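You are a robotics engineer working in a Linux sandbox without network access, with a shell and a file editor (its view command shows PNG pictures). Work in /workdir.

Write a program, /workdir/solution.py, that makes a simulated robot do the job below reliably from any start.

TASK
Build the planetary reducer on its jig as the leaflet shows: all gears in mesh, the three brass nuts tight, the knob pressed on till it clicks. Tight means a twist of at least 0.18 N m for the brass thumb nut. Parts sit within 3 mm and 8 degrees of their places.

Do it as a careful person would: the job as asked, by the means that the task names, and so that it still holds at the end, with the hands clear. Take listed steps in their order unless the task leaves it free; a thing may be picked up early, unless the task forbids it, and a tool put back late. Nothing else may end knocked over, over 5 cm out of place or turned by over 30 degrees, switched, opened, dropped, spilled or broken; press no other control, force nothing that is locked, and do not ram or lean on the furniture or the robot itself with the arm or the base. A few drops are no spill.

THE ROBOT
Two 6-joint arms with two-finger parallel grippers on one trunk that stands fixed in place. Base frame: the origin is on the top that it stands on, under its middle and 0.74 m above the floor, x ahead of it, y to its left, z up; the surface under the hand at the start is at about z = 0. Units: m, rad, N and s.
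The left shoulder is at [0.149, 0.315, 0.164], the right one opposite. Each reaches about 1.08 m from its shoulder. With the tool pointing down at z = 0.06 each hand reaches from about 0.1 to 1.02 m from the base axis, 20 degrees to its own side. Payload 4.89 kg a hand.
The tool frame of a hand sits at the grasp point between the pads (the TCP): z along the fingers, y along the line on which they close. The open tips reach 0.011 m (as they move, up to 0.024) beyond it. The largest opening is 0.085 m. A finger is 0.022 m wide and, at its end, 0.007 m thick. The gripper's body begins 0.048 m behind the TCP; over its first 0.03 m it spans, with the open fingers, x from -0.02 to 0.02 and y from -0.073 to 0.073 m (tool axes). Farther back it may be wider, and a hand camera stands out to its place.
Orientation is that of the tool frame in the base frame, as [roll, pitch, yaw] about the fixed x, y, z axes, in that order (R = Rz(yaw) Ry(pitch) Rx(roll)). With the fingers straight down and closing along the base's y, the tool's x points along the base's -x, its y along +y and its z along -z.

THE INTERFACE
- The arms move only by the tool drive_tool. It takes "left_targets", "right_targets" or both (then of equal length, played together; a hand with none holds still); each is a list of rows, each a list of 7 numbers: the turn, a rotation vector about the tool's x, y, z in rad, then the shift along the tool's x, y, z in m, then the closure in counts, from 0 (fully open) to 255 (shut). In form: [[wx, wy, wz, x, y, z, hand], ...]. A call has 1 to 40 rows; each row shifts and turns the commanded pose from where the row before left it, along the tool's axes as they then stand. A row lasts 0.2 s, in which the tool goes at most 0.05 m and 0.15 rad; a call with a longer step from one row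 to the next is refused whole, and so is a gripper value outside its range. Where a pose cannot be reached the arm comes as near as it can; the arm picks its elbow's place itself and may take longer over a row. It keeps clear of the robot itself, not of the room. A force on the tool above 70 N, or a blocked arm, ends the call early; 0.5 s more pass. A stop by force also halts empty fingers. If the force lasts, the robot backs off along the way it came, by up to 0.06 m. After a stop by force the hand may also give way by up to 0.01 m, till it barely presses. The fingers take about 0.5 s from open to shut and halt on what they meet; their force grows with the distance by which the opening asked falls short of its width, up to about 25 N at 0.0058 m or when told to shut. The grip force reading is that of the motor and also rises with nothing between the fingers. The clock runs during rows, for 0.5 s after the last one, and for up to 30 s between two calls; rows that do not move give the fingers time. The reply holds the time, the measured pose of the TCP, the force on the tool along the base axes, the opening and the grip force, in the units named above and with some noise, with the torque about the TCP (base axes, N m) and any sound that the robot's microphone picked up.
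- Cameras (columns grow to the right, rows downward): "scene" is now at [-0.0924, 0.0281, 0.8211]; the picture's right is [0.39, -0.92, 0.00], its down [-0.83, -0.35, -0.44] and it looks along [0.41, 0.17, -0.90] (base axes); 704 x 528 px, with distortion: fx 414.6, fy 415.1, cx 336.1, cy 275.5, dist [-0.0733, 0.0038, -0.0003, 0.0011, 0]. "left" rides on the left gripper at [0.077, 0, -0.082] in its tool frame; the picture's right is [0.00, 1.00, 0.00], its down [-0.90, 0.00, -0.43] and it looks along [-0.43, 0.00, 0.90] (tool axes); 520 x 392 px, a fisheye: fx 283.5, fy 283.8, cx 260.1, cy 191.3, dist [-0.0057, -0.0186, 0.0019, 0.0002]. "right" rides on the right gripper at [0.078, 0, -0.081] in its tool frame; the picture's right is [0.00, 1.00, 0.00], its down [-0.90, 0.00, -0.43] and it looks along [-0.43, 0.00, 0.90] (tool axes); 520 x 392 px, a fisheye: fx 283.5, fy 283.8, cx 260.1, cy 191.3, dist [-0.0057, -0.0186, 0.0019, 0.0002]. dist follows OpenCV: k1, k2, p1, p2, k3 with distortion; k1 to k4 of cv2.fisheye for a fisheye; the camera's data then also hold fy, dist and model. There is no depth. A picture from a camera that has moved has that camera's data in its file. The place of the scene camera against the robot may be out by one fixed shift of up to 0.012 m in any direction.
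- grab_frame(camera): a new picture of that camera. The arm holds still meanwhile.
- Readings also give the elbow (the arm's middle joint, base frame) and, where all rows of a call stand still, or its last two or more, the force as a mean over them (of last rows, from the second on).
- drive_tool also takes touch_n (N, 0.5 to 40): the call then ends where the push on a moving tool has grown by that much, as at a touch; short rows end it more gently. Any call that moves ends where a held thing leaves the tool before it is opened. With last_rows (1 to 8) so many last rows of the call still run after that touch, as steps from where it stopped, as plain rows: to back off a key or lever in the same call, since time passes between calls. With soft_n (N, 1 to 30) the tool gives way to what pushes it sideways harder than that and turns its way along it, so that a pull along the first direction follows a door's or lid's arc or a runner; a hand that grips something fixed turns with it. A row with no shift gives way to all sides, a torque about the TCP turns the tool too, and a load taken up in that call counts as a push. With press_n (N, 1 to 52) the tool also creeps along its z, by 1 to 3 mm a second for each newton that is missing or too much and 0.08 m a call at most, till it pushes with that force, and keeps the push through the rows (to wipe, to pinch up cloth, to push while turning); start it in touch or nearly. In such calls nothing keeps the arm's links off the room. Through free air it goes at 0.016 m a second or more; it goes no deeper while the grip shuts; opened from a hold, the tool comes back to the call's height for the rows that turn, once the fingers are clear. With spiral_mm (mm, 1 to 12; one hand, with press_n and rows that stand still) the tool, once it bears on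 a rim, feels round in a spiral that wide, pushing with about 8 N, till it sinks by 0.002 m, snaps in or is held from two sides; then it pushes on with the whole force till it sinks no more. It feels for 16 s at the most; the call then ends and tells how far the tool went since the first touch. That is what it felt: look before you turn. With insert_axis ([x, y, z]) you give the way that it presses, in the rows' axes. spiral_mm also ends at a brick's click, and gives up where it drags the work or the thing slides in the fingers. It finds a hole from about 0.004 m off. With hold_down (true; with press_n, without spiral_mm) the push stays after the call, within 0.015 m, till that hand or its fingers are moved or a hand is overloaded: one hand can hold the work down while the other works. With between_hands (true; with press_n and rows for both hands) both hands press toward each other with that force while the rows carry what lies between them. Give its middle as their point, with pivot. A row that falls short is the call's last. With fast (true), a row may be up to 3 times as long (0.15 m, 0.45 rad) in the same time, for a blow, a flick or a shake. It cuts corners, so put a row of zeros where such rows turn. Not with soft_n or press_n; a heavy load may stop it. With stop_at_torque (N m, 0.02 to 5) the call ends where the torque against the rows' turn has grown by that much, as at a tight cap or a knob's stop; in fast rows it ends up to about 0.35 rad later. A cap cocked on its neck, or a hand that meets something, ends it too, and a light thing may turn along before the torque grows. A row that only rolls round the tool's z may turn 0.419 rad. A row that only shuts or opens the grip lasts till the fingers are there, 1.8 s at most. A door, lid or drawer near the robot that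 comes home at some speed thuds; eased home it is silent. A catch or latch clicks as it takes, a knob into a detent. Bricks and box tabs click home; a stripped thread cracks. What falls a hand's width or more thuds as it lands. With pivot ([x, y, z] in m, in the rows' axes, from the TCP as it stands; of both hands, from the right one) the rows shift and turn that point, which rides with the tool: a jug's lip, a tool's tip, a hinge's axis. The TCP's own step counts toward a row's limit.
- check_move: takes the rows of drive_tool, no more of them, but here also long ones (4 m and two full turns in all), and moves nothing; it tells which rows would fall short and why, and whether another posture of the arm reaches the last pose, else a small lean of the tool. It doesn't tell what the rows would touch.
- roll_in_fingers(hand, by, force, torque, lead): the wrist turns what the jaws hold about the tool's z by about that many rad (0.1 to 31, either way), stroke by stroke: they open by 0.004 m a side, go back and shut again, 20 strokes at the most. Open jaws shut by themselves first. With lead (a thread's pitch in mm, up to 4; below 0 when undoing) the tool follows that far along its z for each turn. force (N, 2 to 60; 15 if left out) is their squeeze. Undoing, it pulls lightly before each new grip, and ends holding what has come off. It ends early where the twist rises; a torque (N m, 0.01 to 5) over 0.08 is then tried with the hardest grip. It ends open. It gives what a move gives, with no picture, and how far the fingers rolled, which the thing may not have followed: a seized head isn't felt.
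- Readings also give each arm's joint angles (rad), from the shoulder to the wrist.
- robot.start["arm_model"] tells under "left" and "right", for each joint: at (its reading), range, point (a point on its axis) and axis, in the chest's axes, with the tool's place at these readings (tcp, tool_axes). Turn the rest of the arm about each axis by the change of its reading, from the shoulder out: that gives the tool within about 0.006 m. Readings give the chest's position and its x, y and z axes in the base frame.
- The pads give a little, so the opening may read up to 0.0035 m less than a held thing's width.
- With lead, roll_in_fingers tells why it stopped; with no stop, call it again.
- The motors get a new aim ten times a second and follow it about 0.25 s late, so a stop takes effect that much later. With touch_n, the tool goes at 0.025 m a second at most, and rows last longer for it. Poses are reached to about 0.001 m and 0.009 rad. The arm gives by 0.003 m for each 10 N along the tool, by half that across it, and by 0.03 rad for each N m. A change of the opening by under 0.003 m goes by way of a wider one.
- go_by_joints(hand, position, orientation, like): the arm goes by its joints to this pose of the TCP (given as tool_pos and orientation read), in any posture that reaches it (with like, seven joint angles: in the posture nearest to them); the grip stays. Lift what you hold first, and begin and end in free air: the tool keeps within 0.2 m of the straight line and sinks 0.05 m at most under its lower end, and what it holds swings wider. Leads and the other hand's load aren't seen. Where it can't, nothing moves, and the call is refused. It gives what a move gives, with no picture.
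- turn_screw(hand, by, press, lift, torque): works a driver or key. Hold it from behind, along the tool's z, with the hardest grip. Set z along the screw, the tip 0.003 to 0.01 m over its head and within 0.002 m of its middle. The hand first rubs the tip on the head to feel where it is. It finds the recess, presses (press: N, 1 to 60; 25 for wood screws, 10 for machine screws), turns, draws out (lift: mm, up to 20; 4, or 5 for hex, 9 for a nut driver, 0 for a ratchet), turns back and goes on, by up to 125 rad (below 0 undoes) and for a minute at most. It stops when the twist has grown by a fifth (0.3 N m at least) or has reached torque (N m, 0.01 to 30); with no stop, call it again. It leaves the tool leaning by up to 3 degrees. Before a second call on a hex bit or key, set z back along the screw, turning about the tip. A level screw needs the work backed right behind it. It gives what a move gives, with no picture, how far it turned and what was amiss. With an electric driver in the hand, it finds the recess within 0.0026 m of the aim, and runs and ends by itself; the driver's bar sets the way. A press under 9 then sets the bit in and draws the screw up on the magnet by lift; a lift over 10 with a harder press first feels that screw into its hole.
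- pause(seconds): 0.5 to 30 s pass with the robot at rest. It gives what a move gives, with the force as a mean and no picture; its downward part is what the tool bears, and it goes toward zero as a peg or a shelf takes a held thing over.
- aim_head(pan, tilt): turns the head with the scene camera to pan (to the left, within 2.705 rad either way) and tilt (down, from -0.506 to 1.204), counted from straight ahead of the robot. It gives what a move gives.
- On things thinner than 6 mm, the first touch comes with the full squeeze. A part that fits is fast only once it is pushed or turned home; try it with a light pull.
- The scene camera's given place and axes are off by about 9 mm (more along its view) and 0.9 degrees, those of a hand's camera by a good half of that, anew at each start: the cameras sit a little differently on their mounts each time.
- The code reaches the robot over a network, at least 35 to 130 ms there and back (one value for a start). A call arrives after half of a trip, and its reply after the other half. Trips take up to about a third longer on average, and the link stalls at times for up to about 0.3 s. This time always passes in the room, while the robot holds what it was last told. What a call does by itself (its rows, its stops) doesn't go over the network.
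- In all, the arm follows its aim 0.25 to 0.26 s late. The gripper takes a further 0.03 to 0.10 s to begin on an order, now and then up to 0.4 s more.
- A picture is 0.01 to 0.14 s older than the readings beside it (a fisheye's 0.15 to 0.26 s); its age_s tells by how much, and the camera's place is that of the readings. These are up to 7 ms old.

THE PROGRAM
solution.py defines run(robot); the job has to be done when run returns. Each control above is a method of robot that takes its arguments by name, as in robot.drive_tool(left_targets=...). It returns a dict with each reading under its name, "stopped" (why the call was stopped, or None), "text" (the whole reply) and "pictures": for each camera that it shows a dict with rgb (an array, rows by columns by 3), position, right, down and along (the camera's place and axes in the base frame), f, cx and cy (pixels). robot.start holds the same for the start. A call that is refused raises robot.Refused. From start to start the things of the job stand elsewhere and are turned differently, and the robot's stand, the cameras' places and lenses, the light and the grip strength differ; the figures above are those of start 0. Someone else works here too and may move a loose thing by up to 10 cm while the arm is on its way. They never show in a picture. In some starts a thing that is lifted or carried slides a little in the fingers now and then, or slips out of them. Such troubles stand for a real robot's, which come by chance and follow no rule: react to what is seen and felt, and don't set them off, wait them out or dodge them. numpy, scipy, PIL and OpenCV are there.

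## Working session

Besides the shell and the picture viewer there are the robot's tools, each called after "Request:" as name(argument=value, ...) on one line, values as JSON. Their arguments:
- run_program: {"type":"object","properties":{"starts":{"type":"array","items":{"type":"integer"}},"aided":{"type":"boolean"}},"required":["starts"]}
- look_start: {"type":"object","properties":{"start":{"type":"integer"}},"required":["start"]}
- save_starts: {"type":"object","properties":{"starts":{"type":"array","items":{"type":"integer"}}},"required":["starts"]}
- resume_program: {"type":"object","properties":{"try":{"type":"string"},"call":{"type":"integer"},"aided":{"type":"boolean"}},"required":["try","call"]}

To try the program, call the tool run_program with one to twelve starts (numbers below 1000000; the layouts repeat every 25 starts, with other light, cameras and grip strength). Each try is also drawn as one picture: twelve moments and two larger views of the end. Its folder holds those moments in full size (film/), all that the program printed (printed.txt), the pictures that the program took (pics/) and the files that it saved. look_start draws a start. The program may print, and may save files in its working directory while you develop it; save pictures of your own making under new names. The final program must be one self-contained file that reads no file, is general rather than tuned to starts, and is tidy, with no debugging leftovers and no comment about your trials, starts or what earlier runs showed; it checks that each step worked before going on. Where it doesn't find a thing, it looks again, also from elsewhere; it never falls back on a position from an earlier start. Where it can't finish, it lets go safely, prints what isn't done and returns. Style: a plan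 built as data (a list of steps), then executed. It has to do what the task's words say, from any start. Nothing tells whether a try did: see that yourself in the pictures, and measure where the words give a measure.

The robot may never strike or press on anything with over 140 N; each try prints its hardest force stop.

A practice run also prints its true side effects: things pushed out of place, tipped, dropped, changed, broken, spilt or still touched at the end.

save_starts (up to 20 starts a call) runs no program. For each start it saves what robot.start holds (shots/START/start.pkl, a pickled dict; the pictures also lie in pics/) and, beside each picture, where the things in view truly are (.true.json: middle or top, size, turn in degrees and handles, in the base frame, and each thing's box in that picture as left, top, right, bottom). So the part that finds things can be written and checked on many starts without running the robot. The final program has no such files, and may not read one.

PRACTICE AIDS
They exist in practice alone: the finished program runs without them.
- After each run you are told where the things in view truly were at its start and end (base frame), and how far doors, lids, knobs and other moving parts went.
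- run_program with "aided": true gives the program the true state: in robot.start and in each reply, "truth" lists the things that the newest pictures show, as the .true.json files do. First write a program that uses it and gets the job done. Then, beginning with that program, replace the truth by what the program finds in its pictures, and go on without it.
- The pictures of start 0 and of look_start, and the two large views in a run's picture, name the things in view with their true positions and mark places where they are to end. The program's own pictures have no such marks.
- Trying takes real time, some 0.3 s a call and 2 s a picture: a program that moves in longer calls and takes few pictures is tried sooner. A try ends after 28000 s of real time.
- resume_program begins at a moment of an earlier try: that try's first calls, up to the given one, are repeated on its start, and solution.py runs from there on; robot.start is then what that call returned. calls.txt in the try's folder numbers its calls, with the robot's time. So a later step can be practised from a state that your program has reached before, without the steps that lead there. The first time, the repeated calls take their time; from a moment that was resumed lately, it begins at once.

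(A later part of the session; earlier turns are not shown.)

```bash
cd /workdir; cat dev/src/4_bench.py dev/src/5_arm.py
```

```text
# ---------------------------------------------------------------- the bench

@dataclass(eq=False)
class Part:
    """A loose part as last seen; known once its outline was fitted from close by.

    A stray is anything that has turned up on the bare bench and is only taken for this kind.
    """
    kind: str
    pose: Pose
    merit: float = 1.0
    known: bool = False
    stray: bool = False

    @property
    def middle(self):
        return self.pose.apply(SHAPES[self.kind].height / 2 * UP)

    @property
    def face(self):
        return face_of(self.kind)

    @property
    def stands(self):
        """Whether it is upright on the bench itself."""
        return self.pose.tilt < 0.1 and self.pose.p[2] < 0.004

    @property
    def may_be(self):
        return [self.kind] if self.known else [self.kind, *ALIKE.get(self.kind, ())]

    def columns(self):
        """Upright cylinders (x, y, radius, top) that hold it."""
        shape = SHAPES[self.kind]
        if not self.stands:
            rims = self.pose.apply(shape.rims[:, :3])
            rims = rims[np.argsort(-rims[:, 2])]
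            cells, highest = np.unique(np.round(rims[:, :2] / 0.014) @ [1, 1j], return_index=True)
            return [(0.014 * cell.real, 0.014 * cell.imag, 0.01, top) for cell, top in zip(cells, rims[highest, 2])]
        if shape.radius < STUD_RADIUS or not self.known:
            return [(*self.pose.p[:2], shape.radius, shape.height)]
        ears = self.pose.apply(STUD_RADIUS * heading(THIRDS))
        return [(*self.pose.p[:2], 0.044, shape.height)] + [(*ear[:2], 0.009, shape.height) for ear in ears]


class Bench:
    """What is known of the bench: where it is bare, its walls, the jig and the loose parts.

    stack lists the (kind, pose) of what is built; sought is the kind that anything new on the bench is taken for.
    """
    LOW_THING, TALL_THING, LEAFLET_SLOPE, OWN_ROOM = 0.05, 0.26, 1.7, 0.33

    def __init__(self, walls, feet):
        self.walls, self.feet = walls, feet
        self.jig, self.mapped = None, False
        self.stack, self.sought = [], None
        self.forget()

    @property
    def stack_top(self):
        return max([JIG_TOP] + [pose.p[2] + SHAPES[kind].height for kind, pose in self.stack])

    def built(self):
        """The (shape, pose) of the jig and of the stack's upper parts."""
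        return [(SHAPES["jig"], self.jig)] + [(SHAPES[kind], pose) for kind, pose in self.stack[-6:]]

    def forget(self):
        self.bare = np.zeros(GRID.shape[:2], bool)
        self.parts = []
        self.update()

    def sure_parts(self):
        return [part for part in self.parts if part.merit > SURE]

    def jig_gap(self, points):
        """Level distance from the jig's plate; below 0 over it."""
        beyond = np.abs(self.jig.inverse().apply(points)[..., :2] - JIG_MIDDLE) - JIG_HALF
        return norm(np.maximum(beyond, 0)) + np.minimum(beyond.max(-1), 0)

    def take_in(self, view):
        """Adds what a picture shows and drops the parts that it shows to be gone."""
        plan = Plan(view)
        if self.jig is not None:
            plan.seen &= ~plan.outline(self.jig.p, 0.064, self.stack_top)
            for z in (0, JIG_TOP):
                plan.seen &= self.jig_gap(plan.at_height(z)) > 0.002
        bare = cv2.erode(plan.bare.astype(np.uint8), np.ones((2, 2))) > 0
        self.bare[plan.window] |= bare & (self.tall[plan.window] > 0) if self.mapped else bare
        for part in list(self.parts):
            colour, _, outer, height = part.face
            cells = plan.outline(part.middle, outer, height, height)
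            there = ~plan.bare if part.stray or not part.stands else has_colour(plan.colours, colour)
            if cells.any() and plan.seen[cells].mean() > 0.8 and there[cells].mean() < 0.2:
                self.parts.remove(part)
        for finder in (plan.spot, plan.patches):
            for kind in list(FACES)[self.jig is not None:]:
                for place, merit in finder(kind):
                    self.note(Part(kind, Pose.level(*place), merit))
        if self.sought:
            self.note_strays(plan)
        self.update()

    def note_strays(self, plan):
        """Lists what hides bench that was bare, unless a known thing accounts for it."""
        fresh = self.bare[plan.window] & ~plan.bare
        for z in (0.01, 0.02, 0.035):
            fresh &= self.low[self.cells(plan.at_height(z))] > 0.002
        for part in self.sure_parts():
            fresh &= ~plan.outline(part.middle, SHAPES[part.kind].radius + 0.003, SHAPES[part.kind].height)
        for place, merit in plan.patches(self.sought, fresh):
            self.parts = [part for part in self.parts if not part.stray or norm(part.pose.p - place) > 0.02]
            self.parts.append(Part(self.sought, Pose.level(*place), merit, stray=True))

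    def note(self, new):
        """Lists a sighting, unless a likelier or larger part stands in its place."""
        def rank(part):
            return part.merit > SURE, part.face[2], part.merit

        if ball_gaps(np.array([[*new.pose.p, 0]]), self.feet)[0] < 0.015:
            return
        rivals = [part for part in self.parts
                  if norm((part.middle - new.middle)[:2]) < 0.9 * max(part.face[2], new.face[2]) + 0.008]
        if new.merit <= SURE:
            rivals = [part for part in rivals if part.merit > SURE or part.kind == new.kind]
        if not any(rank(part) > rank(new) or part.known for part in rivals):
            self.parts = [part for part in self.parts if part not in rivals] + [new]

    def confirm(self, part):
        """Lists a part whose outline was fitted, in the place of all sightings there."""
        def stays(other):
            under = other.merit > SURE and other.kind != part.kind and not part.stands and part.face[2] > 0.03
            return under or norm((other.middle - part.middle)[:2]) > max(0.02, 0.8 * part.face[2])

        self.parts = [*filter(stays, self.parts), part]
        self.update()

    def cells(self, points):
        cells = np.clip(np.round((points[..., :2] - CORNER) / CELL).astype(int), 0, np.array(self.bare.shape) - 1)
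        return cells[..., 0], cells[..., 1]

    def tall_gap(self, points):
        return self.tall[self.cells(points)]

    def signed_distance(self, taken):
        inside, outside = (cv2.distanceTransform(m.astype(np.uint8), cv2.DIST_L2, 5) for m in (taken, ~taken))
        return np.clip((outside - inside) * CELL, -1, 1)

    def paint(self, cells, part, value):
        """Sets the cells under and just round a part."""
        shape = SHAPES[part.kind]
        row, column = np.round((part.middle[:2] - CORNER) / CELL).astype(int).tolist()
        cv2.circle(cells.view(np.uint8), (column, row), int((shape.radius + 0.004 + 0.2 * shape.height) / CELL), value, -1)

    def take_away(self, part):
        self.parts.remove(part)
        self.paint(self.bare, part, 1)
        self.update()

    def update(self):
        """Whatever is neither bare bench nor a known thing counts as an obstacle.

        Once the bench is mapped the walls and the tall things stay, for a low view can see under them.
        """
        unknown = cv2.morphologyEx((~self.bare).astype(np.uint8), cv2.MORPH_CLOSE, np.ones((3, 3)))
        for part in self.sure_parts():
            self.paint(unknown, part, 0)
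        if self.jig is not None:
            unknown[self.jig_gap(GRID) < 0.008] = 0
        self.unknown = cv2.morphologyEx(unknown, cv2.MORPH_OPEN, np.ones((5, 5))) > 0
        self.low = self.signed_distance(self.unknown)
        if self.mapped:
            return
        for axis in (0, 1):
            wide = np.flatnonzero(self.bare.sum(1 - axis) * CELL > 0.08)
            if len(wide):
                self.walls[axis] = max(self.walls[axis], CORNER[axis] + wide[-1] * CELL - 0.02)
        broad = cv2.morphologyEx(unknown, cv2.MORPH_CLOSE, np.ones((9, 9)))
        broad = cv2.morphologyEx(broad, cv2.MORPH_OPEN, np.ones((55, 55)))
        broad[GRID[..., 0] < self.OWN_ROOM] = 0
        self.tall = self.signed_distance(broad > 0)

    def gaps(self, balls, ignore=None):
        """Each ball's gap to the nearest thing.  Broad obstacles may lean back like the leaflet.

        ignore is a part, or the jig for what is stacked on it.
        """
        centres, z = balls[..., :3], balls[..., 2]
        low, tall = self.low[self.cells(centres)], self.tall_gap(centres)
        gaps = [(self.walls - centres[..., :2]).min(-1), np.maximum(low, z - self.LOW_THING),
                np.maximum((z + self.LEAFLET_SLOPE * tall) / np.hypot(1, self.LEAFLET_SLOPE), z - self.TALL_THING)]
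        columns = [column for part in self.sure_parts() if part is not ignore for column in part.columns()]
        if self.jig is not None:
            gaps.append(np.maximum(self.jig_gap(centres), z - JIG_TOP))
            columns += [(*stud[:2], 0.003, STUD_TOP) for stud in self.jig.apply(STUD_RADIUS * heading(THIRDS))]
            if isinstance(ignore, Part) and self.jig_gap(ignore.middle) < 0.03:
                near = z < self.stack_top + 0.05
                for shape, pose in self.built()[1:]:
                    gaps.append(np.ones(z.shape))
                    gaps[-1][near] = shape.gaps(pose.inverse().apply(centres[near]))
            elif ignore is not self.jig:
                columns.append((*self.jig.p[:2], 0.065, self.stack_top))
        for x, y, radius, top in columns:
            aside, above = np.hypot(centres[..., 0] - x, centres[..., 1] - y) - radius, z - top
            gaps.append(np.where((aside > 0) & (above > 0), np.hypot(aside, above), np.maximum(aside, above)))
        return np.min(gaps, axis=0) - balls[..., 3]
# ---------------------------------------------------------------- moving an arm

ROBOT_GAP, TRAVEL_GAP = 0.003, 0.014  # the least gaps to the robot at a grasp, and to anything on the way
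GUARD = 0.024  # the robot's own guard keeps this much room round a link
NOTCH = 0.001  # the arm comes to rest only at whole steps of this
GIVE = 0.0003  # m for each N along the tool
STEADY = {"soft_n": 20}  # yielding rows keep to their line more closely than plain ones
# The least gaps on the way (to the robot, to things, over the bench), and how steeply they open out from its ends.
ON_THE_WAY, OPENING_OUT = np.array([TRAVEL_GAP, TRAVEL_GAP, Bench.LOW_THING]), np.array([0.04, 0.4, 0.4])
Room = namedtuple("Room", "own around parked")
PARKED = [np.array([[pan, -0.2, 0.75, 0.55, TAU / 4, 0.0]]) for pan in (-0.4, 0.2, -1.0, -1.6, -2.2, -2.8)]


class Arm:
    """One arm: aim is the commanded pose of its TCP, at the measured one."""

    def __init__(self, robot, name):
        self.robot, self.name = robot, name
        self.chain = Chain(robot.start["arm_model"][name])
        self.other = self.bench = None
        self.mount, self.bias = np.zeros(6), np.zeros(3)
        self.opening = OPEN
        self.cargo, self.clicked = np.zeros((0, 4)), False
        self.read(robot.start)
        self.aim = self.at

    def read(self, reply):
        def value(key):
            return np.array(reply[f"{self.name}_{key}"], float)

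        self.at = Pose(value("tool_pos") + self.bias, Rotation.from_euler("xyz", value("orientation")).as_matrix())
        self.q = np.delete(value("joint angles"), 2)[None]
        self.force, self.torque = value("wrist_force"), value("wrist_torque")
        self.width = float(value("grip_width"))
        self.listen(reply)

    def listen(self, reply):
        self.said = reply["text"]
        sounds = self.said.partition("heard")[2].partition("\n")[0]
        self.clicked |= "snap" in sounds or "click" in sounds

    def balls(self, q=None):
        return np.concatenate(self.chain.balls(self.q if q is None else q, self.width), 1)[0]

    def rows(self, poses):
        closure = float(np.clip(255 * (1 - self.opening / OPEN), 0, 255))
        steps = [before.inverse() @ after for before, after in zip([self.aim] + poses, poses)]
        return [[*Rotation.from_matrix(s.R).as_rotvec().tolist(), *s.p.tolist(), closure] for s in steps]

    def play(self, poses, **options):
        """Drives through the poses, one a row; tells whether a touch or a twist ended it."""
        while poses:
            batch, poses = poses[:40], poses[40:]
            try:
                reply = self.robot.drive_tool(**{f"{self.name}_targets": self.rows(batch)}, **options)
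            except self.robot.Refused as refusal:
                raise Blocked(f"a move was refused: {refusal}") from refusal
            self.read(reply)
            stop = reply["stopped"]
            self.aim, short = batch[-1], norm(self.at.p - batch[-1].p) > 0.012
            if stop or options or short:
                self.take_bearings()
            if stop and "left the tool" in stop and len(self.cargo):
                raise Slipped("the part slipped out of the fingers")
            if stop and "left the tool" in stop and options:  # bare fingertips came off what they pressed on
                poses = line(self.aim, batch[-1], 0.004) + poses
                continue
            if stop and "as much as was asked" not in stop:
                self.aim = self.at
                raise Blocked(stop)
            if stop:
                return True
            if short and not options or "would meet" in self.said:
                raise Blocked("the arm fell short of its aim")
        return False

    def take_bearings(self):
        """Counts on from the measured place; the commanded axes stay while they agree with the measured."""
        turn = Rotation.from_matrix(self.aim.R.T @ self.at.R).magnitude()
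        self.aim = Pose(self.at.p, self.aim.R if turn < 0.012 else self.at.R)

    def move(self, *goals, step=0.03, rest=0, **options):
        """Straight from goal to goal; rest adds rows that stand still."""
        poses = []
        for goal in goals:
            poses += line(poses[-1] if poses else self.aim, goal, step)
        return self.play(poses + poses[-1:] * rest, **options)

    def rest(self, rows=2, **options):
        return self.play([self.aim] * rows, **options)

    def settle(self, goal, point=np.zeros(3), touch=6, within=0.62 * NOTCH):
        """Closes in on the goal by the readings, till this point of the tool is where the goal puts it.

        Tells whether it got there without a touch.
        """
        self.take_bearings()
        off = goal.apply(point) - goal.R @ point - self.at.p
        for _ in range(3):
            end = Pose(self.at.p + np.round(off / NOTCH) * NOTCH, goal.R)
            if self.move(end, step=0.004, rest=1, touch_n=touch, **STEADY):
                return False
            off = goal.apply(point) - self.at.apply(point)
            if np.abs(off).max() < within:
                break
        return norm(off) < 0.003

    def press(self, force, floor):
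        """Creeps along the fingers with this force till the TCP stops or is down to the floor."""
        for _ in range(12):
            before = self.at.p[2]
            self.rest(int(np.clip((before - floor) / (0.0004 * force), 3, 20)), press_n=force)
            if self.at.p[2] < floor or self.at.p[2] > before - 0.0004:
                return

    def set_opening(self, width):
        self.opening = width
        self.rest(1)

    def rise(self, by, **options):
        self.take_bearings()
        return self.move(self.aim.shifted(by * UP), step=0.008, **STEADY, **options)

    def look(self):
        reply = self.robot.grab_frame(camera=self.name)
        self.listen(reply)
        balls = np.vstack([self.balls(), self.other.balls(), MAST])
        return View(reply["pictures"][self.name], self.mount, self.at, balls)

    def agree_with(self, views):
        """Finds the level shift between the tool's readings and the camera's place, from views of several yaws."""
        rows = np.vstack([np.hstack([view.tool.R, np.eye(3)[:, :2]]) for view in views] + [0.05 * np.eye(5)[3:]])
        offsets = np.concatenate([view.given.p - view.tool.p for view in views] + [np.zeros(2)])
        shift = np.append(np.linalg.lstsq(rows, offsets, rcond=None)[0][3:], 0)
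        self.bias, self.at, self.aim = self.bias + shift, self.at.shifted(shift), self.aim.shifted(shift)

    def viewpoint(self, target, yaw, lean, distance, below_middle=0.0):
        """The pose from which the camera sees the target at this distance."""
        axes = pointing_down(yaw, lean)
        pitch = CAMERA_PITCH + below_middle
        sight = np.array([-np.sin(pitch), 0, np.cos(pitch)])
        return Pose(target - axes @ (distance * sight + CAMERA_IN_TOOL), axes)

    def gaps(self, q, width=None, other_q=None, ignore=None):
        """For each row of q, the least gaps to the robot itself, to the things around and over the bench."""
        other_q = self.other.q if other_q is None else other_q
        inner, outer, wrist, hand = self.chain.balls(q, self.width if width is None else width)
        cargo = self.chain.carried(q, self.cargo[:len(self.cargo) * (ignore is None)])
        moving = np.concatenate([inner[:, 8:], outer, wrist, hand, cargo], 1)
        guarded = np.concatenate([self.chain.carried(q, GUARDED_HAND), cargo - [0, 0, 0, 0.018]], 1)
        ahead = np.concatenate([outer[:, 14:], wrist, guarded], 1)
        links = np.concatenate([inner[:, 8:], outer[:, :14], ahead], 1)
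        fences = np.vstack([self.other.chain.fence(other_q)[0], MAST_FENCE])
        own = [ball_gaps(ahead, self.chain.fence(q)), ball_gaps(links, fences), ball_gaps(guarded, outer[:, :14]) - GUARD,
               ball_gaps(links, self.other.balls(other_q)[17:]) - GUARD, ball_gaps(moving, MAST) - 0.004]
        return np.column_stack([np.concatenate(own, 1).min(1), self.bench.gaps(moving, ignore).min(1), headroom(moving)])

    def route(self, goal, other_q=None, winding=True):
        """The legs of a clear joint path to the goal, or None."""
        def clear_rows(path):
            q = (path[:-1, None] + np.diff(path, axis=0)[:, None] * np.array([[1], [2], [3]]) / 3).reshape(-1, 6)
            aside = norm((self.chain.forward(q)[0][:, None] - places)[..., :2])
            least = np.minimum(ON_THE_WAY, (at_ends + aside[..., None] * OPENING_OUT).min(1))
            clear = (self.gaps(q, other_q=other_q) > least).all(1) & self.chain.admits(q)
            return np.logical_and.accumulate(clear)[2::3].sum()

        last = self.chain.inverse([goal], margin=0.02)
        if last is None:
            return None
        ends = np.vstack([self.q, last])
        places, at_ends = self.chain.forward(ends)[0], self.gaps(ends, other_q=other_q) - 0.003
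        at_ends[1] = np.maximum(at_ends[1], 0)
        if not clear_rows(ends[[1, 1]]):
            return None
        legs = self.chain.plain_way(*ends, clear_rows)
        if winding and not legs: note("winding")  # DEV
        return self.chain.winding_way(*ends, clear_rows) if winding and not legs else legs

    def follow(self, legs, rest=0):
        """Drives along a route; the row that two legs share squares the corner between them."""
        if not legs:
            raise Blocked(f"the {self.name} arm has no clear way")
        q = np.vstack(legs)[1:]
        poses = self.chain.poses(q)
        if self.gaps(q)[:, 0].min() < 0.012:
            self.ask_guard(poses[::-1 - len(poses) // 40][::-1])
        self.play(poses + poses[-1:] * rest)

    def ask_guard(self, poses):
        """Makes sure that the robot's own guard lets the arm through these poses."""
        try:
            verdict = self.robot.check_move(**{f"{self.name}_targets": self.rows(poses)})["text"]
        except self.robot.Refused:
            return
        if "would meet" in verdict:
            raise Blocked(f"the {self.name} arm would come too near to the robot")

    def parking_places(self):
        """Upright postures that are clear of the room; where it stands now comes first."""
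        around = self.gaps(np.vstack(PARKED))[:, 1]
        return [self.q] + [q for q, gap in zip(PARKED, around) if gap > 0.03]

    def rooms(self, poses, width=None, ignore=None, least=0.0, enough=np.inf):
        """The gaps at these poses for each posture of the other arm that leaves room, the best first."""
        q, rooms = self.chain.inverse(poses), []
        for parked in self.other.parking_places() if q is not None else []:
            own, around, height = self.gaps(q, width, parked, ignore).min(0)
            if around < least or height < -0.002:
                break
            if own > ROBOT_GAP:
                rooms.append(Room(own, around, parked))
            if own > enough:
                break
        return sorted(rooms, key=lambda room: -round(min(room.own, 0.03) / 0.006))

    def room_for(self, poses, width=None, ignore=None, least=0.0):
        """The best Room at these poses, or None."""
        return next(iter(self.rooms(poses, width, ignore, least, enough=0.03)), None)

    def park(self, q=PARKED[0]):
        if np.abs(q - self.q).max() > 0.05:
            self.follow(self.route(self.chain.poses(q)[0]))

    def can_see(self, pose, sights=np.zeros((0, 3))):
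        """Whether there is room for the hand at this pose and the robot then leaves the sights in view."""
        room = self.room_for([pose], least=TRAVEL_GAP)
        if not room or room.own < TRAVEL_GAP:
            return False
        body = np.vstack([self.balls(self.chain.inverse([pose])), self.other.balls(room.parked), MAST])
        return np.sum(~in_sight(pose.apply(CAMERA_IN_TOOL), sights, body, 0.02)) <= 0.2 * len(sights)

    def look_from(self, pose):
        """A picture from this pose, or None if the arm cannot get there."""
        try:
            self.go(pose)
        except Blocked as trouble:
            note("no look", trouble)  # DEV
            return None
        return self.look()

    def go(self, goal, then=(), ignore=None):
        """Travels to the goal, with the other arm out of the way of it and of the poses to follow."""
        rooms = self.rooms([goal, *then], ignore=ignore, least=-1)
        for room, winding in [(room, False) for room in rooms[:4]] + [(room, True) for room in rooms[:2]]:
            legs = self.route(goal, room.parked, winding)
            if not legs:
                continue
            try:
                self.other.park(room.parked)
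            except Blocked:
                self.park()
                self.other.park(room.parked)
                legs = self.route(goal)
            self.follow(legs, rest=3)
            return
        raise Blocked(f"the {self.name} arm has no clear way to {np.round(goal.p, 3)}")
```

```bash
cd /workdir; cat dev/src/6_scout.py
```

```text
# ---------------------------------------------------------------- finding things

SURVEY = [("left", 0.38, 0.42, 1.57, 0.0), ("left", 0.38, 0.50, 1.57, 0.3), ("left", 0.28, 0.52, 2.2, 0.3),
          ("right", 0.33, -0.33, 1.57, 0.0), ("right", 0.33, -0.13, 1.57, 0.0), ("right", 0.33, 0.07, 1.57, 0.0),
          ("right", 0.33, 0.27, 1.57, 0.0), ("right", 0.24, 0.10, 2.7, 0.1)]
SURVEY_HEIGHT = 0.3
RECOGNISED, LOCATED = 0.62, 0.5  # the support needed in one picture, and in each of three


class Scout:
    """Looks over the bench with both hand cameras.  tumbled holds the kinds of which one may lie upside down."""

    def __init__(self, robot):
        self.left, self.right = Arm(robot, "left"), Arm(robot, "right")
        self.left.other, self.right.other = self.right, self.left
        body = np.vstack([self.left.balls(), self.right.balls()])
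        free = (body[:, :2] + body[:, 3:]).max(0) + 0.015
        feet = np.array([[*self.left.chain.base, 0.085], [*self.right.chain.base, 0.085], [0, 0, 0, 0.05]])
        self.bench = Bench(np.maximum(free, self.left.chain.base[:2] + [0.5, 0.2]), feet)
        self.left.bench = self.right.bench = self.bench
        self.tumbled = set()

    def look_at(self, target, radius, distance, arms=None, yaw=None, ignore=None, slant=0.0):
        """A picture of the target and the arm that took it, from near yaw if that is given and leaning by slant."""
        sights = target + radius * heading(np.arange(8) * TAU / 8)
        options = []
        for rank, arm in enumerate(arms or (self.right, self.left)):
            rank += 20 * max(0.0, norm(target - arm.chain.base) - 0.87)
            for way in np.arange(16) * TAU / 16:
                turn = abs(wrap(way - (arm.aim.yaw + np.pi if yaw is None else yaw)))
                for lean, extra in ((0.0, 0.0), (0.0, 0.05), (0.3, 0.0), (0.3, 0.06), (0.55, 0.06)):
                    pose = arm.viewpoint(target, way, lean, distance + extra, -0.12)
                    ray = rod_balls(target + 0.02 * UP, pose.apply(CAMERA_IN_TOOL), min(radius, 0.015), 12)
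                    hidden = max(0.0, -self.bench.gaps(ray, ignore).min())
                    cost = (0.1 if yaw is None else 1) * turn + 3 * abs(lean - slant) + 10 * extra + 80 * hidden
                    options.append((rank + cost, arm, pose))
        options.sort(key=lambda option: option[0])
        for arm, pose in islice(((arm, pose) for _, arm, pose in options if arm.can_see(pose, sights)), 6):
            view = arm.look_from(pose)
            if view:
                return arm, view
        raise Blocked(f"no camera can be brought over {np.round(target[:2], 2)}")

    def survey(self):
        """Maps the bench from above, finds the jig and calibrates both cameras on it."""
        shots = []
        for aside in (0.0, 0.04, -0.04):
            shots += self.sweep(aside)
            jigs = sorted((part for part in self.bench.parts if part.kind == "jig"), key=lambda part: -part.merit)
            self.bench.parts = [part for part in self.bench.parts if part not in jigs]
            for jig in jigs[:3]:
                if self.bench.jig is None:
                    shots += self.calibrate(self.right, jig.pose.p, np.array([0.0, 1.6, 3.1, -1.6]) + 10 * aside)
            if self.bench.jig is not None:
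                break
        else:
            raise Missing("the jig was not found")
        for turn in (0.0, 0.5, -0.5):
            views = self.calibrate(self.left, self.bench.jig.p, np.array([-1.6, 0.0, 1.6]) + turn)
            if views:
                break
        shots += views
        self.bench.forget()
        for arm, view in shots:
            view.set_mount(arm.mount)
            self.bench.take_in(view)
        self.bench.mapped = True

    def calibrate(self, arm, place, yaws):
        """Takes pictures of the jig and calibrates on them; returns them with the arm, or nothing if it fails."""
        try:
            views = [self.look_at(place + 0.03 * UP + aside * heading(yaw + TAU / 4), 0.05, 0.23, [arm], yaw)[1]
                     for yaw, aside in zip(yaws, (0.05, -0.06, -0.05, 0.06))]
            self.fit_mount(arm, place, views)
        except Trouble as trouble:
            print(f"{arm.name} camera: {trouble}")
            arm.mount = np.zeros(6)
            return []
        return [(arm, view) for view in views]

    def fit_mount(self, arm, place, views):
        """Finds how the camera sits on its mount from pictures of the jig, and the jig too at first."""
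        shape, known = SHAPES["jig"], self.bench.jig
        turns = [known.yaw] if known else Plan(views[0]).squareness(place) + np.arange(4) * TAU / 4
        loose = np.array([0.004, 0.004, 0.005, 0.01, 0.01, 0.03])

        def rough_fit(view, turn):
            starts = [Pose.level(*place[:2], z, turn) for z in (-0.014, -0.007, 0, 0.007, 0.014)]
            return likeliest(fit([view], shape, search(view, shape, spins(shape, start, 0.02), 0.02), loose, spans=(4, 3, 2))
                             for start in starts)

        turn = likeliest(rough_fit(view, turn) for view in views[:2] for turn in turns).pose.yaw
        fits = [rough_fit(view, turn) for view in views]
        marks = np.vstack([0.09 * heading(THIRDS + 1), STUD_RADIUS * heading(THIRDS) + STUD_TOP * UP])
        seen = [view.project(f.pose.apply(marks)) for view, f in zip(views, fits)]

        def jig_pose(values):
            return Pose.level(values[6], values[7], 0, values[8])

        def misses(values):
            for view in views:
                view.set_mount(values[:6])
            gaps = [(view.project(jig_pose(values).apply(marks)) - pixels).ravel() for view, pixels in zip(views, seen)]
            return np.concatenate(gaps + [values[:6] / 0.01])

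        values = least_squares(misses, [0] * 6 + [*place[:2], fits[0].pose.yaw], loss="soft_l1", x_scale=0.01).x
        arm.mount = values[:6].copy()
        result = fit(views, shape, jig_pose(values), ON_BENCH, mount=arm.mount)
        note("calib", arm.name, np.round(arm.mount * 1000, 1), np.round(result.pose.p, 4), round(result.pose.yaw, 4), round(result.support, 2), np.round([f.support for f in fits], 2))  # DEV
        if result.support < 0.45:
            raise Trouble("the pictures do not bear out the jig's outline")
        arm.agree_with(views)
        note("bias", arm.bias * 1000)  # DEV
        self.bench.jig = known or result.pose

    def examine(self, part, view):
        """Fits the part's outline in a close picture; a part that is not there leaves the list."""
        screens, span = self.bench.built(), 0.004 if part.known else 0.015
        lying = part.known and not part.stands
        if lying:
            fits = {part.kind: refit(view, part.kind, [part.pose], 0.002, TOPPLED, screens)}
        else:
            fits = {kind: recognise(view, kind, part.middle, span, screens) for kind in part.may_be}
        kind = max(fits, key=lambda kind: fits[kind].support)
        found = fits[kind].support > (LOCATED - 0.1 if lying else RECOGNISED)
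        note("examine", part.kind, round(part.merit, 2), part.pose.p, {k: round(float(f.support), 2) for k, f in fits.items()}, *([fits[kind].pose.p, np.degrees([fits[kind].pose.yaw, fits[kind].pose.tilt])] if found else []))  # DEV
        self.bench.parts.remove(part)
        self.bench.take_in(view)
        if found:
            part.kind, part.pose, part.merit, part.known = kind, fits[kind].pose, 1.0, True
            self.bench.confirm(part)
        return found

    def search_out(self, kind, place, span, top=0.06):
        """Looks from three sides for a part that lies anyhow, with its middle within span of a place and below top."""
        bench, target, first = self.bench, place * [1, 1, 0] + top / 3 * UP, self.right.aim.yaw + np.pi
        bench.parts = [part for part in bench.parts if kind not in part.may_be or norm((part.middle - place)[:2]) > 0.02]
        views = [self.look_at(target, span, 0.15 + span / 2, yaw=first + turn, ignore=bench.jig, slant=0.3)[1]
                 for turn in THIRDS]
        things = bench.built() + [(SHAPES[part.kind], part.pose) for part in bench.sure_parts()
                                  if norm(part.middle - place) < span + 0.05]
        corner = place * [1, 1, 0] - [span, span, 0]
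        found = locate(views, kind, corner, corner + [2 * span, 2 * span, top], things)
        note("located", kind, np.round(corner + [span, span, 0], 4).tolist(), span, top, found.support, *([found.pose.p, found.pose.R[:, 2]] if found.pose else []))  # DEV
        if found.support < LOCATED:
            return None
        part = Part(kind, found.pose, known=True)
        bench.confirm(part)
        return part

    def search_at(self, part, kind):
        """Searches out a kind where a part was sighted."""
        return self.search_out(kind, part.middle, 0.012 + SHAPES[kind].radius * (0.9 if part.stray else 0.5))

    def search_jig(self, kind):
        return self.search_out(kind, self.bench.jig.p, 0.06 + SHAPES[kind].radius, STUD_TOP + 0.025)

    def find(self, kind):
        """A loose part of this kind, as just seen from close by.  Looks from elsewhere till one turns up."""
        def doubt(part):
            unsure = max(0.0, SURE - part.merit)
            return tries(part) + 3 * unsure + 0.3 * (part.kind != kind) + 0.3 * norm(part.pose.p - self.bench.jig.p)

        def tries(part):
            return sum(norm(part.middle - place) < 0.02 for place in looked)

        looked, self.bench.sought = [], kind
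        for sweep in range(3):
            for _ in range(7):
                parts = [part for part in self.bench.parts if kind in part.may_be and tries(part) < 2
                         and part.merit > 0.5 - 0.08 * sweep and self.bench.tall_gap(part.pose.p) > -0.01
                         and (part.pose.p[:2] < self.bench.walls - 0.01).all()]
                if not parts:
                    break
                part = min(parts, key=doubt)
                again = tries(part)
                looked.append(part.middle)
                try:
                    if again or not part.known and (part.stray or kind in self.tumbled):
                        part = self.search_at(part, kind)
                    else:
                        _, view = self.look_at(part.middle, SHAPES[kind].radius, 0.17, ignore=part)
                        if not self.examine(part, view) and part.merit > SURE:
                            self.look_round(part.middle)
                    if part in self.bench.parts and part.known and part.kind == kind:
                        return part
                except Blocked:
                    continue
            part = sweep and self.search_jig(kind)
            if part:
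                return part
            if sweep < 2:
                self.sweep(0.04 * sweep)
        raise Missing(f"no {kind} was found")

    def look_round(self, place):
        """Takes in the bench round a place from higher up."""
        self.bench.take_in(self.look_at(place * [1, 1, 0], 0.05, 0.3)[1])

    def sweep(self, aside=0.0):
        """Pictures of the bench from above, each with the arm that took it."""
        shots = []
        for name, x, y, yaw, lean in SURVEY:
            arm = getattr(self, name)
            pose = Pose(np.array([x - aside, y + aside, SURVEY_HEIGHT]), pointing_down(yaw, lean))
            view = arm.can_see(pose) and arm.look_from(pose)
            if view:
                self.bench.take_in(view)
                shots.append((arm, view))
        return shots
```

```bash
cd /workdir; cat dev/src/7_handle.py
```

```text
# ---------------------------------------------------------------- taking parts up

@dataclass
class Grip:
    """How a kind is held: between the heights tip and top, where it has this width.

    clear is the opening to come with, base the height of what the fingertips must keep off.
    The fingers' middle is radius from the part's axis, at one of the spots round it,
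    with the tool turned from there by one of the yaws (both in degrees).
    corner takes it with the fingertips' lower corners alone, which need less room.
    """
    tip: float
    top: float
    width: float
    clear: float
    radius: float = 0.0
    spots: tuple = (0,)
    yaws: tuple = tuple(range(0, 120, 15))
    base: float = 0.0
    corner: bool = False

    def poses(self, lean=0.0):
        """Tool poses in the part's frame; lean turns the tool about the line on which it closes."""
        tip = max(self.tip, self.base + 0.0008 + 0.011 * abs(np.sin(lean)))
        touch = tip_reach(self.width) * UP
        if self.corner:
            if not 0.4 < abs(lean) < 1.2:
                return []
            tip, touch[0] = self.tip, 0.01 * np.sign(lean)
        elif tip > self.top - 0.003 or abs(lean) > 0.9:
            tip, touch = (self.tip + self.top) / 2, touch - 0.003 * UP
        return [Pose(self.radius * heading(spot) + tip * UP, pointing_down(spot + yaw, lean)) @ Pose.level(*-touch)
                for third in THIRDS for spot in np.radians(self.spots) + third for yaw in np.radians(self.yaws)]


GRIPS = {
    "housing": Grip(0.007, 0.017, 0.0087, 0.019, 0.0397, (40, 60, 80), (-90, 90)),
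    "ring": Grip(0.009, 0.019, 0.0109, 0.021, 0.0386, (45, 55, 65, 75), (-90, 90)),
    "cover": Grip(0.0008, 0.008, 0.0188, 0.030, 0.056, (0,), (0, 180)),
    "bearing": Grip(0.0065, 0.013, 0.032, 0.042),
    "output carrier": Grip(0.0222, 0.0272, 0.0584, 0.068),
    "middle carrier": Grip(0.014, 0.019, 0.0584, 0.068),
    "planet": Grip(0.007, 0.012, 0.026, 0.036, yaws=(15, 45, 75, 105)),
    "sun": Grip(0.0145, 0.023, 0.010, 0.020),
    "nut": Grip(0.007, 0.0153, 0.0256, 0.036),
    "knob": Grip(0.004, 0.0155, 0.0298, 0.040),
}
# For moving a part that lies awkwardly: by an ear, by a pin, by the teeth or with the fingers' corners.
SPARE_GRIPS = {
    "housing": Grip(0.0008, 0.010, 0.0188, 0.030, 0.056, (0,), (0, 180)),
    "ring": Grip(0.009, 0.019, 0.0188, 0.030, 0.056, (0,), (0, 180)),
    "bearing": Grip(0.0065, 0.013, 0.032, 0.038, corner=True),
    "output carrier": Grip(0.0282, 0.037, 0.0078, 0.018, PIN_RADIUS, (0,), (-30, 0, 30, 150, 180, 210), 0.0272),
    "middle carrier": Grip(0.020, 0.0288, 0.0078, 0.018, PIN_RADIUS, (0,), (-30, 0, 30, 150, 180, 210), 0.019),
    "planet": Grip(0.0065, 0.012, 0.026, 0.031, yaws=tuple(range(0, 120, 10)), corner=True),
    "sun": Grip(0.004, 0.012, 0.026, 0.036),
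}
Hold = namedtuple("Hold", "merit grip pose")
HOVER, LIFT = 0.045, 0.03
LEANS = [0.0] + [side * lean for lean in (0.25, 0.5, 0.8, 1.1, 1.4, 1.8, 2.25, 2.7) for side in (1, -1)]
IN_FINGERS = np.array([0.001, 0.001, 0.0002, 0.004, 0.004, 0.05])
SLID = np.array([0.0005, 0.0005, 0.001, 0.01, 0.01, 0.03])
ASKEW = np.array([0.004, 0.004, 0.004, 0.08, 0.08, 0.2])


def filled(shape, pose):
    """Balls that fill a shape at this pose."""
    cells = np.unique(np.round(shape.rims[:, :3] / 0.008), axis=0) * 0.008
    return np.column_stack([pose.apply(cells), np.full(len(cells), 0.005)])


def backed(tool, by):
    """The tool pose drawn back along its fingers."""
    return tool.shifted(-by * tool.R[:, 2])


def laid_down(kind, held, width):
    """The pose on the bench of a part so held: upright, or as nearly as the hand can lean.

    Where that would not let it fall the right way up, it stays upside down.
    """
    fingers = held.R[2]
    slant, toward = np.arccos(np.clip(-fingers[2], -1, 1)), np.arctan2(fingers[1], fingers[0])
    for tilt in [max(0.0, slant - most) for most in (1.15, 0.85, 0.55, 0.25) if slant - most < 1.3]:
        pose = resting(SHAPES[kind], np.zeros(3), tipped(tilt, toward))
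        if headroom(hand_at(pose @ held.inverse(), width)) > -0.001:
            return pose
    return resting(SHAPES[kind], np.zeros(3), tipped(np.pi if slant > 2.2 else slant, toward))


def roominess(room):
    return min(room.around, 0.008) + 0.25 * min(room.own, 0.016)


def nearest_alike(pose, period, other):
    """The pose turned about its own axis, by whole periods or freely, to be nearest to the other."""
    turn = (pose.inverse() @ other).yaw
    return pose @ Pose.level(0, 0, 0, period * np.round(turn / period) if period else turn)


class Handler(Scout):
    """Takes parts up and sets them down.

    held is the pose of the part in the frame of the holder's tool.  astray is where a part left the
    fingers that is not yet accounted for.  failed lists the grasps tried since the last good one.
    """

    def __init__(self, robot):
        super().__init__(robot)
        self.kind = self.grip = self.held = self.holder = self.astray = None
        self.failed = []

    def holds(self, arm, part, grip, lean=0.0):
        """The holds by which the arm can take the part, the best first."""
        found = []
        for pose in grip.poses(lean):
            grasp, hand = part.pose @ pose, hand_at(pose, grip.width + 0.003)
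            if abs(grasp.R[2, 1]) > 0.4 or grasp.R[2, 2] > -0.6 or headroom(hand_at(grasp, grip.width)) < 0:
                continue
            if lean and (SHAPES[part.kind].gaps(hand[:, :3]) < hand[:, 3] - 0.0005).any():
                continue
            room = arm.room_for([backed(grasp, HOVER), grasp, grasp.shifted(LIFT * UP)], grip.clear, part, -0.002)
            if room:
                turn = abs(wrap(grasp.yaw - arm.aim.yaw))
                failures = sum(norm(tried.p - grasp.p) < 0.01 and np.abs(tried.R - grasp.R).max() < 0.2
                               for tried in self.failed)
                merit = roominess(room) - 0.0005 * turn - 0.008 * abs(grasp.R[2, 1]) - 0.003 * failures
                found.append(Hold(merit, grip, pose))
        return sorted(found, key=lambda hold: -hold.merit)

    def best_seat(self, arm, kind, held, seats):
        """Of seats that are alike to the part, the one with most room for the hand, as (merit, seat)."""
        found = [(-1, None)]
        for seat in seats:
            goal = seat @ held.inverse()
            poses = [goal.shifted((STUD_TOP + 0.03 - seat.p[2]) * UP), goal]
            room = arm.room_for(poses, GRIPS[kind].clear, self.bench.jig)
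            if room:
                roll = abs(arm.chain.inverse(poses)[0, 5])
                found.append((roominess(room) - 0.0005 * roll, seat))
        return max(found, key=lambda option: option[0])

    def pick(self, arm, part, hold):
        """Takes the part by this hold, after a last look, and lifts it."""
        _, grip, hold = hold
        grasp = part.pose @ hold
        self.failed.append(grasp)
        arm.set_opening(grip.clear)
        arm.go(backed(grasp, HOVER), [grasp], part)
        if not self.examine(part, arm.look()):
            raise Trouble(f"the {part.kind} has been moved")
        seen = nearest_alike(part.pose, SHAPES[part.kind].period, grasp @ hold.inverse())
        grasp = seen @ hold
        if not arm.room_for([grasp], grip.clear, part, -0.002):
            raise Trouble(f"the fingers have no room round the {part.kind}")
        arm.ask_guard([grasp, grasp.shifted(LIFT * UP)])
        over = SHAPES[part.kind].height - grip.tip + 0.002
        if arm.settle(backed(grasp, over), within=0.0015) and arm.settle(grasp, touch=4, within=0.0008):
            arm.set_opening(0)
        note("grip", part.kind, arm.width, (arm.at.inverse() @ seen).p * 1000, hold.inverse().p * 1000)  # DEV
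        if arm.opening or abs(arm.width - grip.width + 0.0005) > 0.003:
            arm.set_opening(grip.clear)
            arm.settle(backed(grasp, HOVER), within=0.003)
            part.known = False
            raise Trouble(f"the fingers missed the {part.kind}")
        self.kind, self.grip, self.held, self.holder = part.kind, grip, arm.at.inverse() @ seen, arm
        self.held.p[1] = hold.inverse().p[1]
        arm.cargo = filled(SHAPES[part.kind], self.held)
        self.bench.take_away(part)
        self.failed, self.astray = [], None
        self.draw_out(arm)
        arm.rest()
        return self.measure(arm)

    def measure(self, arm):
        """Looks how the part lies in the fingers; tells whether it is held well enough to be put in."""
        self.check_grip(arm)
        shape, view = SHAPES[self.kind], arm.look()
        expected = arm.at @ self.held
        found = fit([view], shape, expected, IN_FINGERS)
        slid = likeliest(fit([view], shape, expected.shifted(-drop * UP), SLID) for drop in np.arange(-0.004, 0.013, 0.002))
        if slid.support > found.support + 0.15:
            found = slid
        known = found.support > 0.6
        if not known:
            starts = [spins(shape, expected.shifted(-drop * UP), min(shape.period / 2, 0.2)) for drop in (0, 0.004, 0.008)]
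            found = likeliest([found] + [fit([view], shape, search(view, shape, start, 0.008), ASKEW) for start in starts])
            known = found.support > 0.6 and shape.radius > 0.025
        d = arm.at.inverse() @ found.pose; note("in hand", found.support, slid.support, known, (d.p - self.held.p) * 1000, np.degrees(Rotation.from_matrix(d.R @ self.held.R.T).as_rotvec()))  # DEV
        if known:
            self.held = arm.at.inverse() @ found.pose
            arm.cargo = filled(shape, self.held)
        tips = self.held.inverse().apply(tip_reach(arm.width) * UP)
        return known and tips[2] < self.grip.top - 0.0025

    def let_go(self, arm):
        arm.set_opening(self.grip.clear)
        arm.cargo, self.held, self.holder = arm.cargo[:0], None, None

    def free_spots(self, arm):
        """Yields poses on the bare bench at which the arm can set its part down and the right arm take it up."""
        points = np.column_stack([GRID[::8, ::8].reshape(-1, 3), np.zeros(GRID[::8, ::8, 0].size)])
        free = np.minimum(self.bench.gaps(points), ball_gaps(points, self.bench.feet) - 0.09) - SHAPES[self.kind].radius
        reach = norm(points[:, :2] - self.right.chain.base[:2])
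        cost = 0.1 * norm(points[:, :3] - arm.at.p) - np.minimum(free, 0.04)
        usable = np.flatnonzero((free > 0.008) & (reach > 0.35) & (reach < 0.85) & (points[:, 0] > 0.12))
        lying = laid_down(self.kind, self.held, self.grip.width)
        yaw = arm.at.yaw - (lying @ self.held.inverse()).yaw
        for point in points[sorted(usable, key=lambda index: cost[index])[:150]]:
            for turn in sorted(np.arange(-6, 6) * TAU / 12, key=abs):
                spot = Pose.level(*point[:2], 0, yaw + turn) @ lying
                poses = [(spot @ self.held.inverse()).shifted(rise * UP) for rise in (2 * HOVER, 0.003)]
                room = arm.room_for(poses + [backed(poses[1], HOVER)], self.grip.clear, self.bench.jig, least=0.006)
                if room and room.own > TRAVEL_GAP:
                    standing = Part(self.kind, Pose.level(*point[:2], 0, spot.yaw))
                    if sum(hold.merit > 0.006 for hold in self.holds(self.right, standing, GRIPS[self.kind])) > 1:
                        yield spot
                    break

    def set_down(self, arm):
        """Stands the held part on a free spot."""
        for spot in islice(self.free_spots(arm), 0, 20, 5):
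            goal = spot @ self.held.inverse()
            try:
                arm.go(goal.shifted(HOVER * UP), [goal.shifted(0.003 * UP)], self.bench.jig)
                break
            except Blocked:
                continue
        else:
            raise Trouble(f"there is no free spot for the {self.kind}")
        self.measure(arm)
        lying = resting(SHAPES[self.kind], Part(self.kind, spot).middle, goal.R @ self.held.R)
        goal = lying @ self.held.inverse()
        if arm.settle(goal.shifted(0.005 * UP), touch=4, within=0.0015):
            arm.move(goal.shifted(-0.008 * UP), step=0.001, touch_n=2.5, **STEADY)
        self.let_go(arm)
        arm.move(backed(arm.aim, HOVER), step=0.008, **STEADY)
        self.astray = None
        self.bench.note(Part(self.kind, Pose.level(*spot.p[:2], 0)))
        self.bench.update()

    def empty_hands(self):
        """After a trouble: sets down what the hands hold, and notes where they lost or left a part."""
        for arm in (self.left, self.right):
            if arm is self.holder:
                try:
                    self.draw_out(arm)
                    self.set_down(arm)
                except (Slipped, Stuck):
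                    self.astray = (arm.at @ self.held).p
                    self.let_go(arm)
            elif arm.opening == 0:
                arm.set_opening(arm.width + 0.01)

    def retrieve(self, kind):
        """Looks for the part that went astray, however it lies, and stands it on the bench again."""
        bench, found = self.bench, None
        bench.sought = kind
        bench.parts = [part for part in bench.parts if bench.jig_gap(part.middle) > 0 and not part.stray and part.stands]
        self.tumbled |= {kind} - set(REVERSIBLE)
        before = [part.middle for part in bench.sure_parts()]
        for _ in range(2):
            self.look_round(self.astray)
            new = [part for part in bench.parts if kind in part.may_be and (part.stray or part.merit > SURE)
                   and all(norm(part.middle - place) > 0.012 for place in before)]
            note("astray", self.astray, [(np.round(part.middle[:2], 3).tolist(), round(part.merit, 2)) for part in new])  # DEV
            for part in sorted(new, key=lambda part: norm(part.middle - self.astray) - part.merit)[:2]:
                found = found or self.search_at(part, kind)
            if not found and bench.jig_gap(self.astray) < 0.12:
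                found = self.search_jig(kind)
            if found:
                break
        found = found or self.search_out(kind, self.astray, 0.07)
        if found and not found.stands:
            self.relay(found)
        self.astray = None

    def check_grip(self, arm):
        if arm.width < self.grip.width - 0.005:
            raise Slipped(f"the {self.kind} is no longer in the fingers")

    def draw_out(self, arm):
        """Lifts the held part straight up; over the jig, clear of the studs and stopping if it catches."""
        self.check_grip(arm)
        shape, part = SHAPES[self.kind], arm.at @ self.held
        bottom = part.p[2] + shape.underside(part.R)
        if self.bench.jig_gap(Part(self.kind, part).middle) > shape.radius:
            if bottom < LIFT / 2:
                arm.rise(LIFT)
            return
        rise = max(STUD_TOP, self.bench.stack_top) + 0.015 - bottom
        if rise > 0 and arm.rise(rise, touch_n=14):
            raise Stuck(f"the {self.kind} is caught on the jig")

    def relay(self, part):
        """Moves a part that lies far off or awkwardly to a free spot, with whichever arm and lean can take it."""
        def worth(hold):
            tilt = laid_down(part.kind, hold.pose.inverse(), hold.grip.width).tilt
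            return hold.merit - 0.004 * abs(lean) - 0.003 * tilt - 0.002 * (hold.grip is not GRIPS[part.kind])

        options, grips = [], [grips[part.kind] for grips in (GRIPS, SPARE_GRIPS) if part.kind in grips]
        for lean in LEANS:
            options += [(worth(hold), arm, hold) for grip in grips for arm in (self.right, self.left)
                        for hold in self.holds(arm, part, grip, lean)[:3]]
            if any(merit > 0.004 for merit, _, _ in options):
                break
        if not options:
            raise Trouble(f"neither hand can take the {part.kind}")
        merit, arm, hold = max(options, key=lambda option: option[0])
        note("relay", arm.name, merit, 180 - np.degrees(hold.pose.tilt), hold.grip.width)  # DEV
        self.pick(arm, part, hold)
        self.set_down(arm)
```

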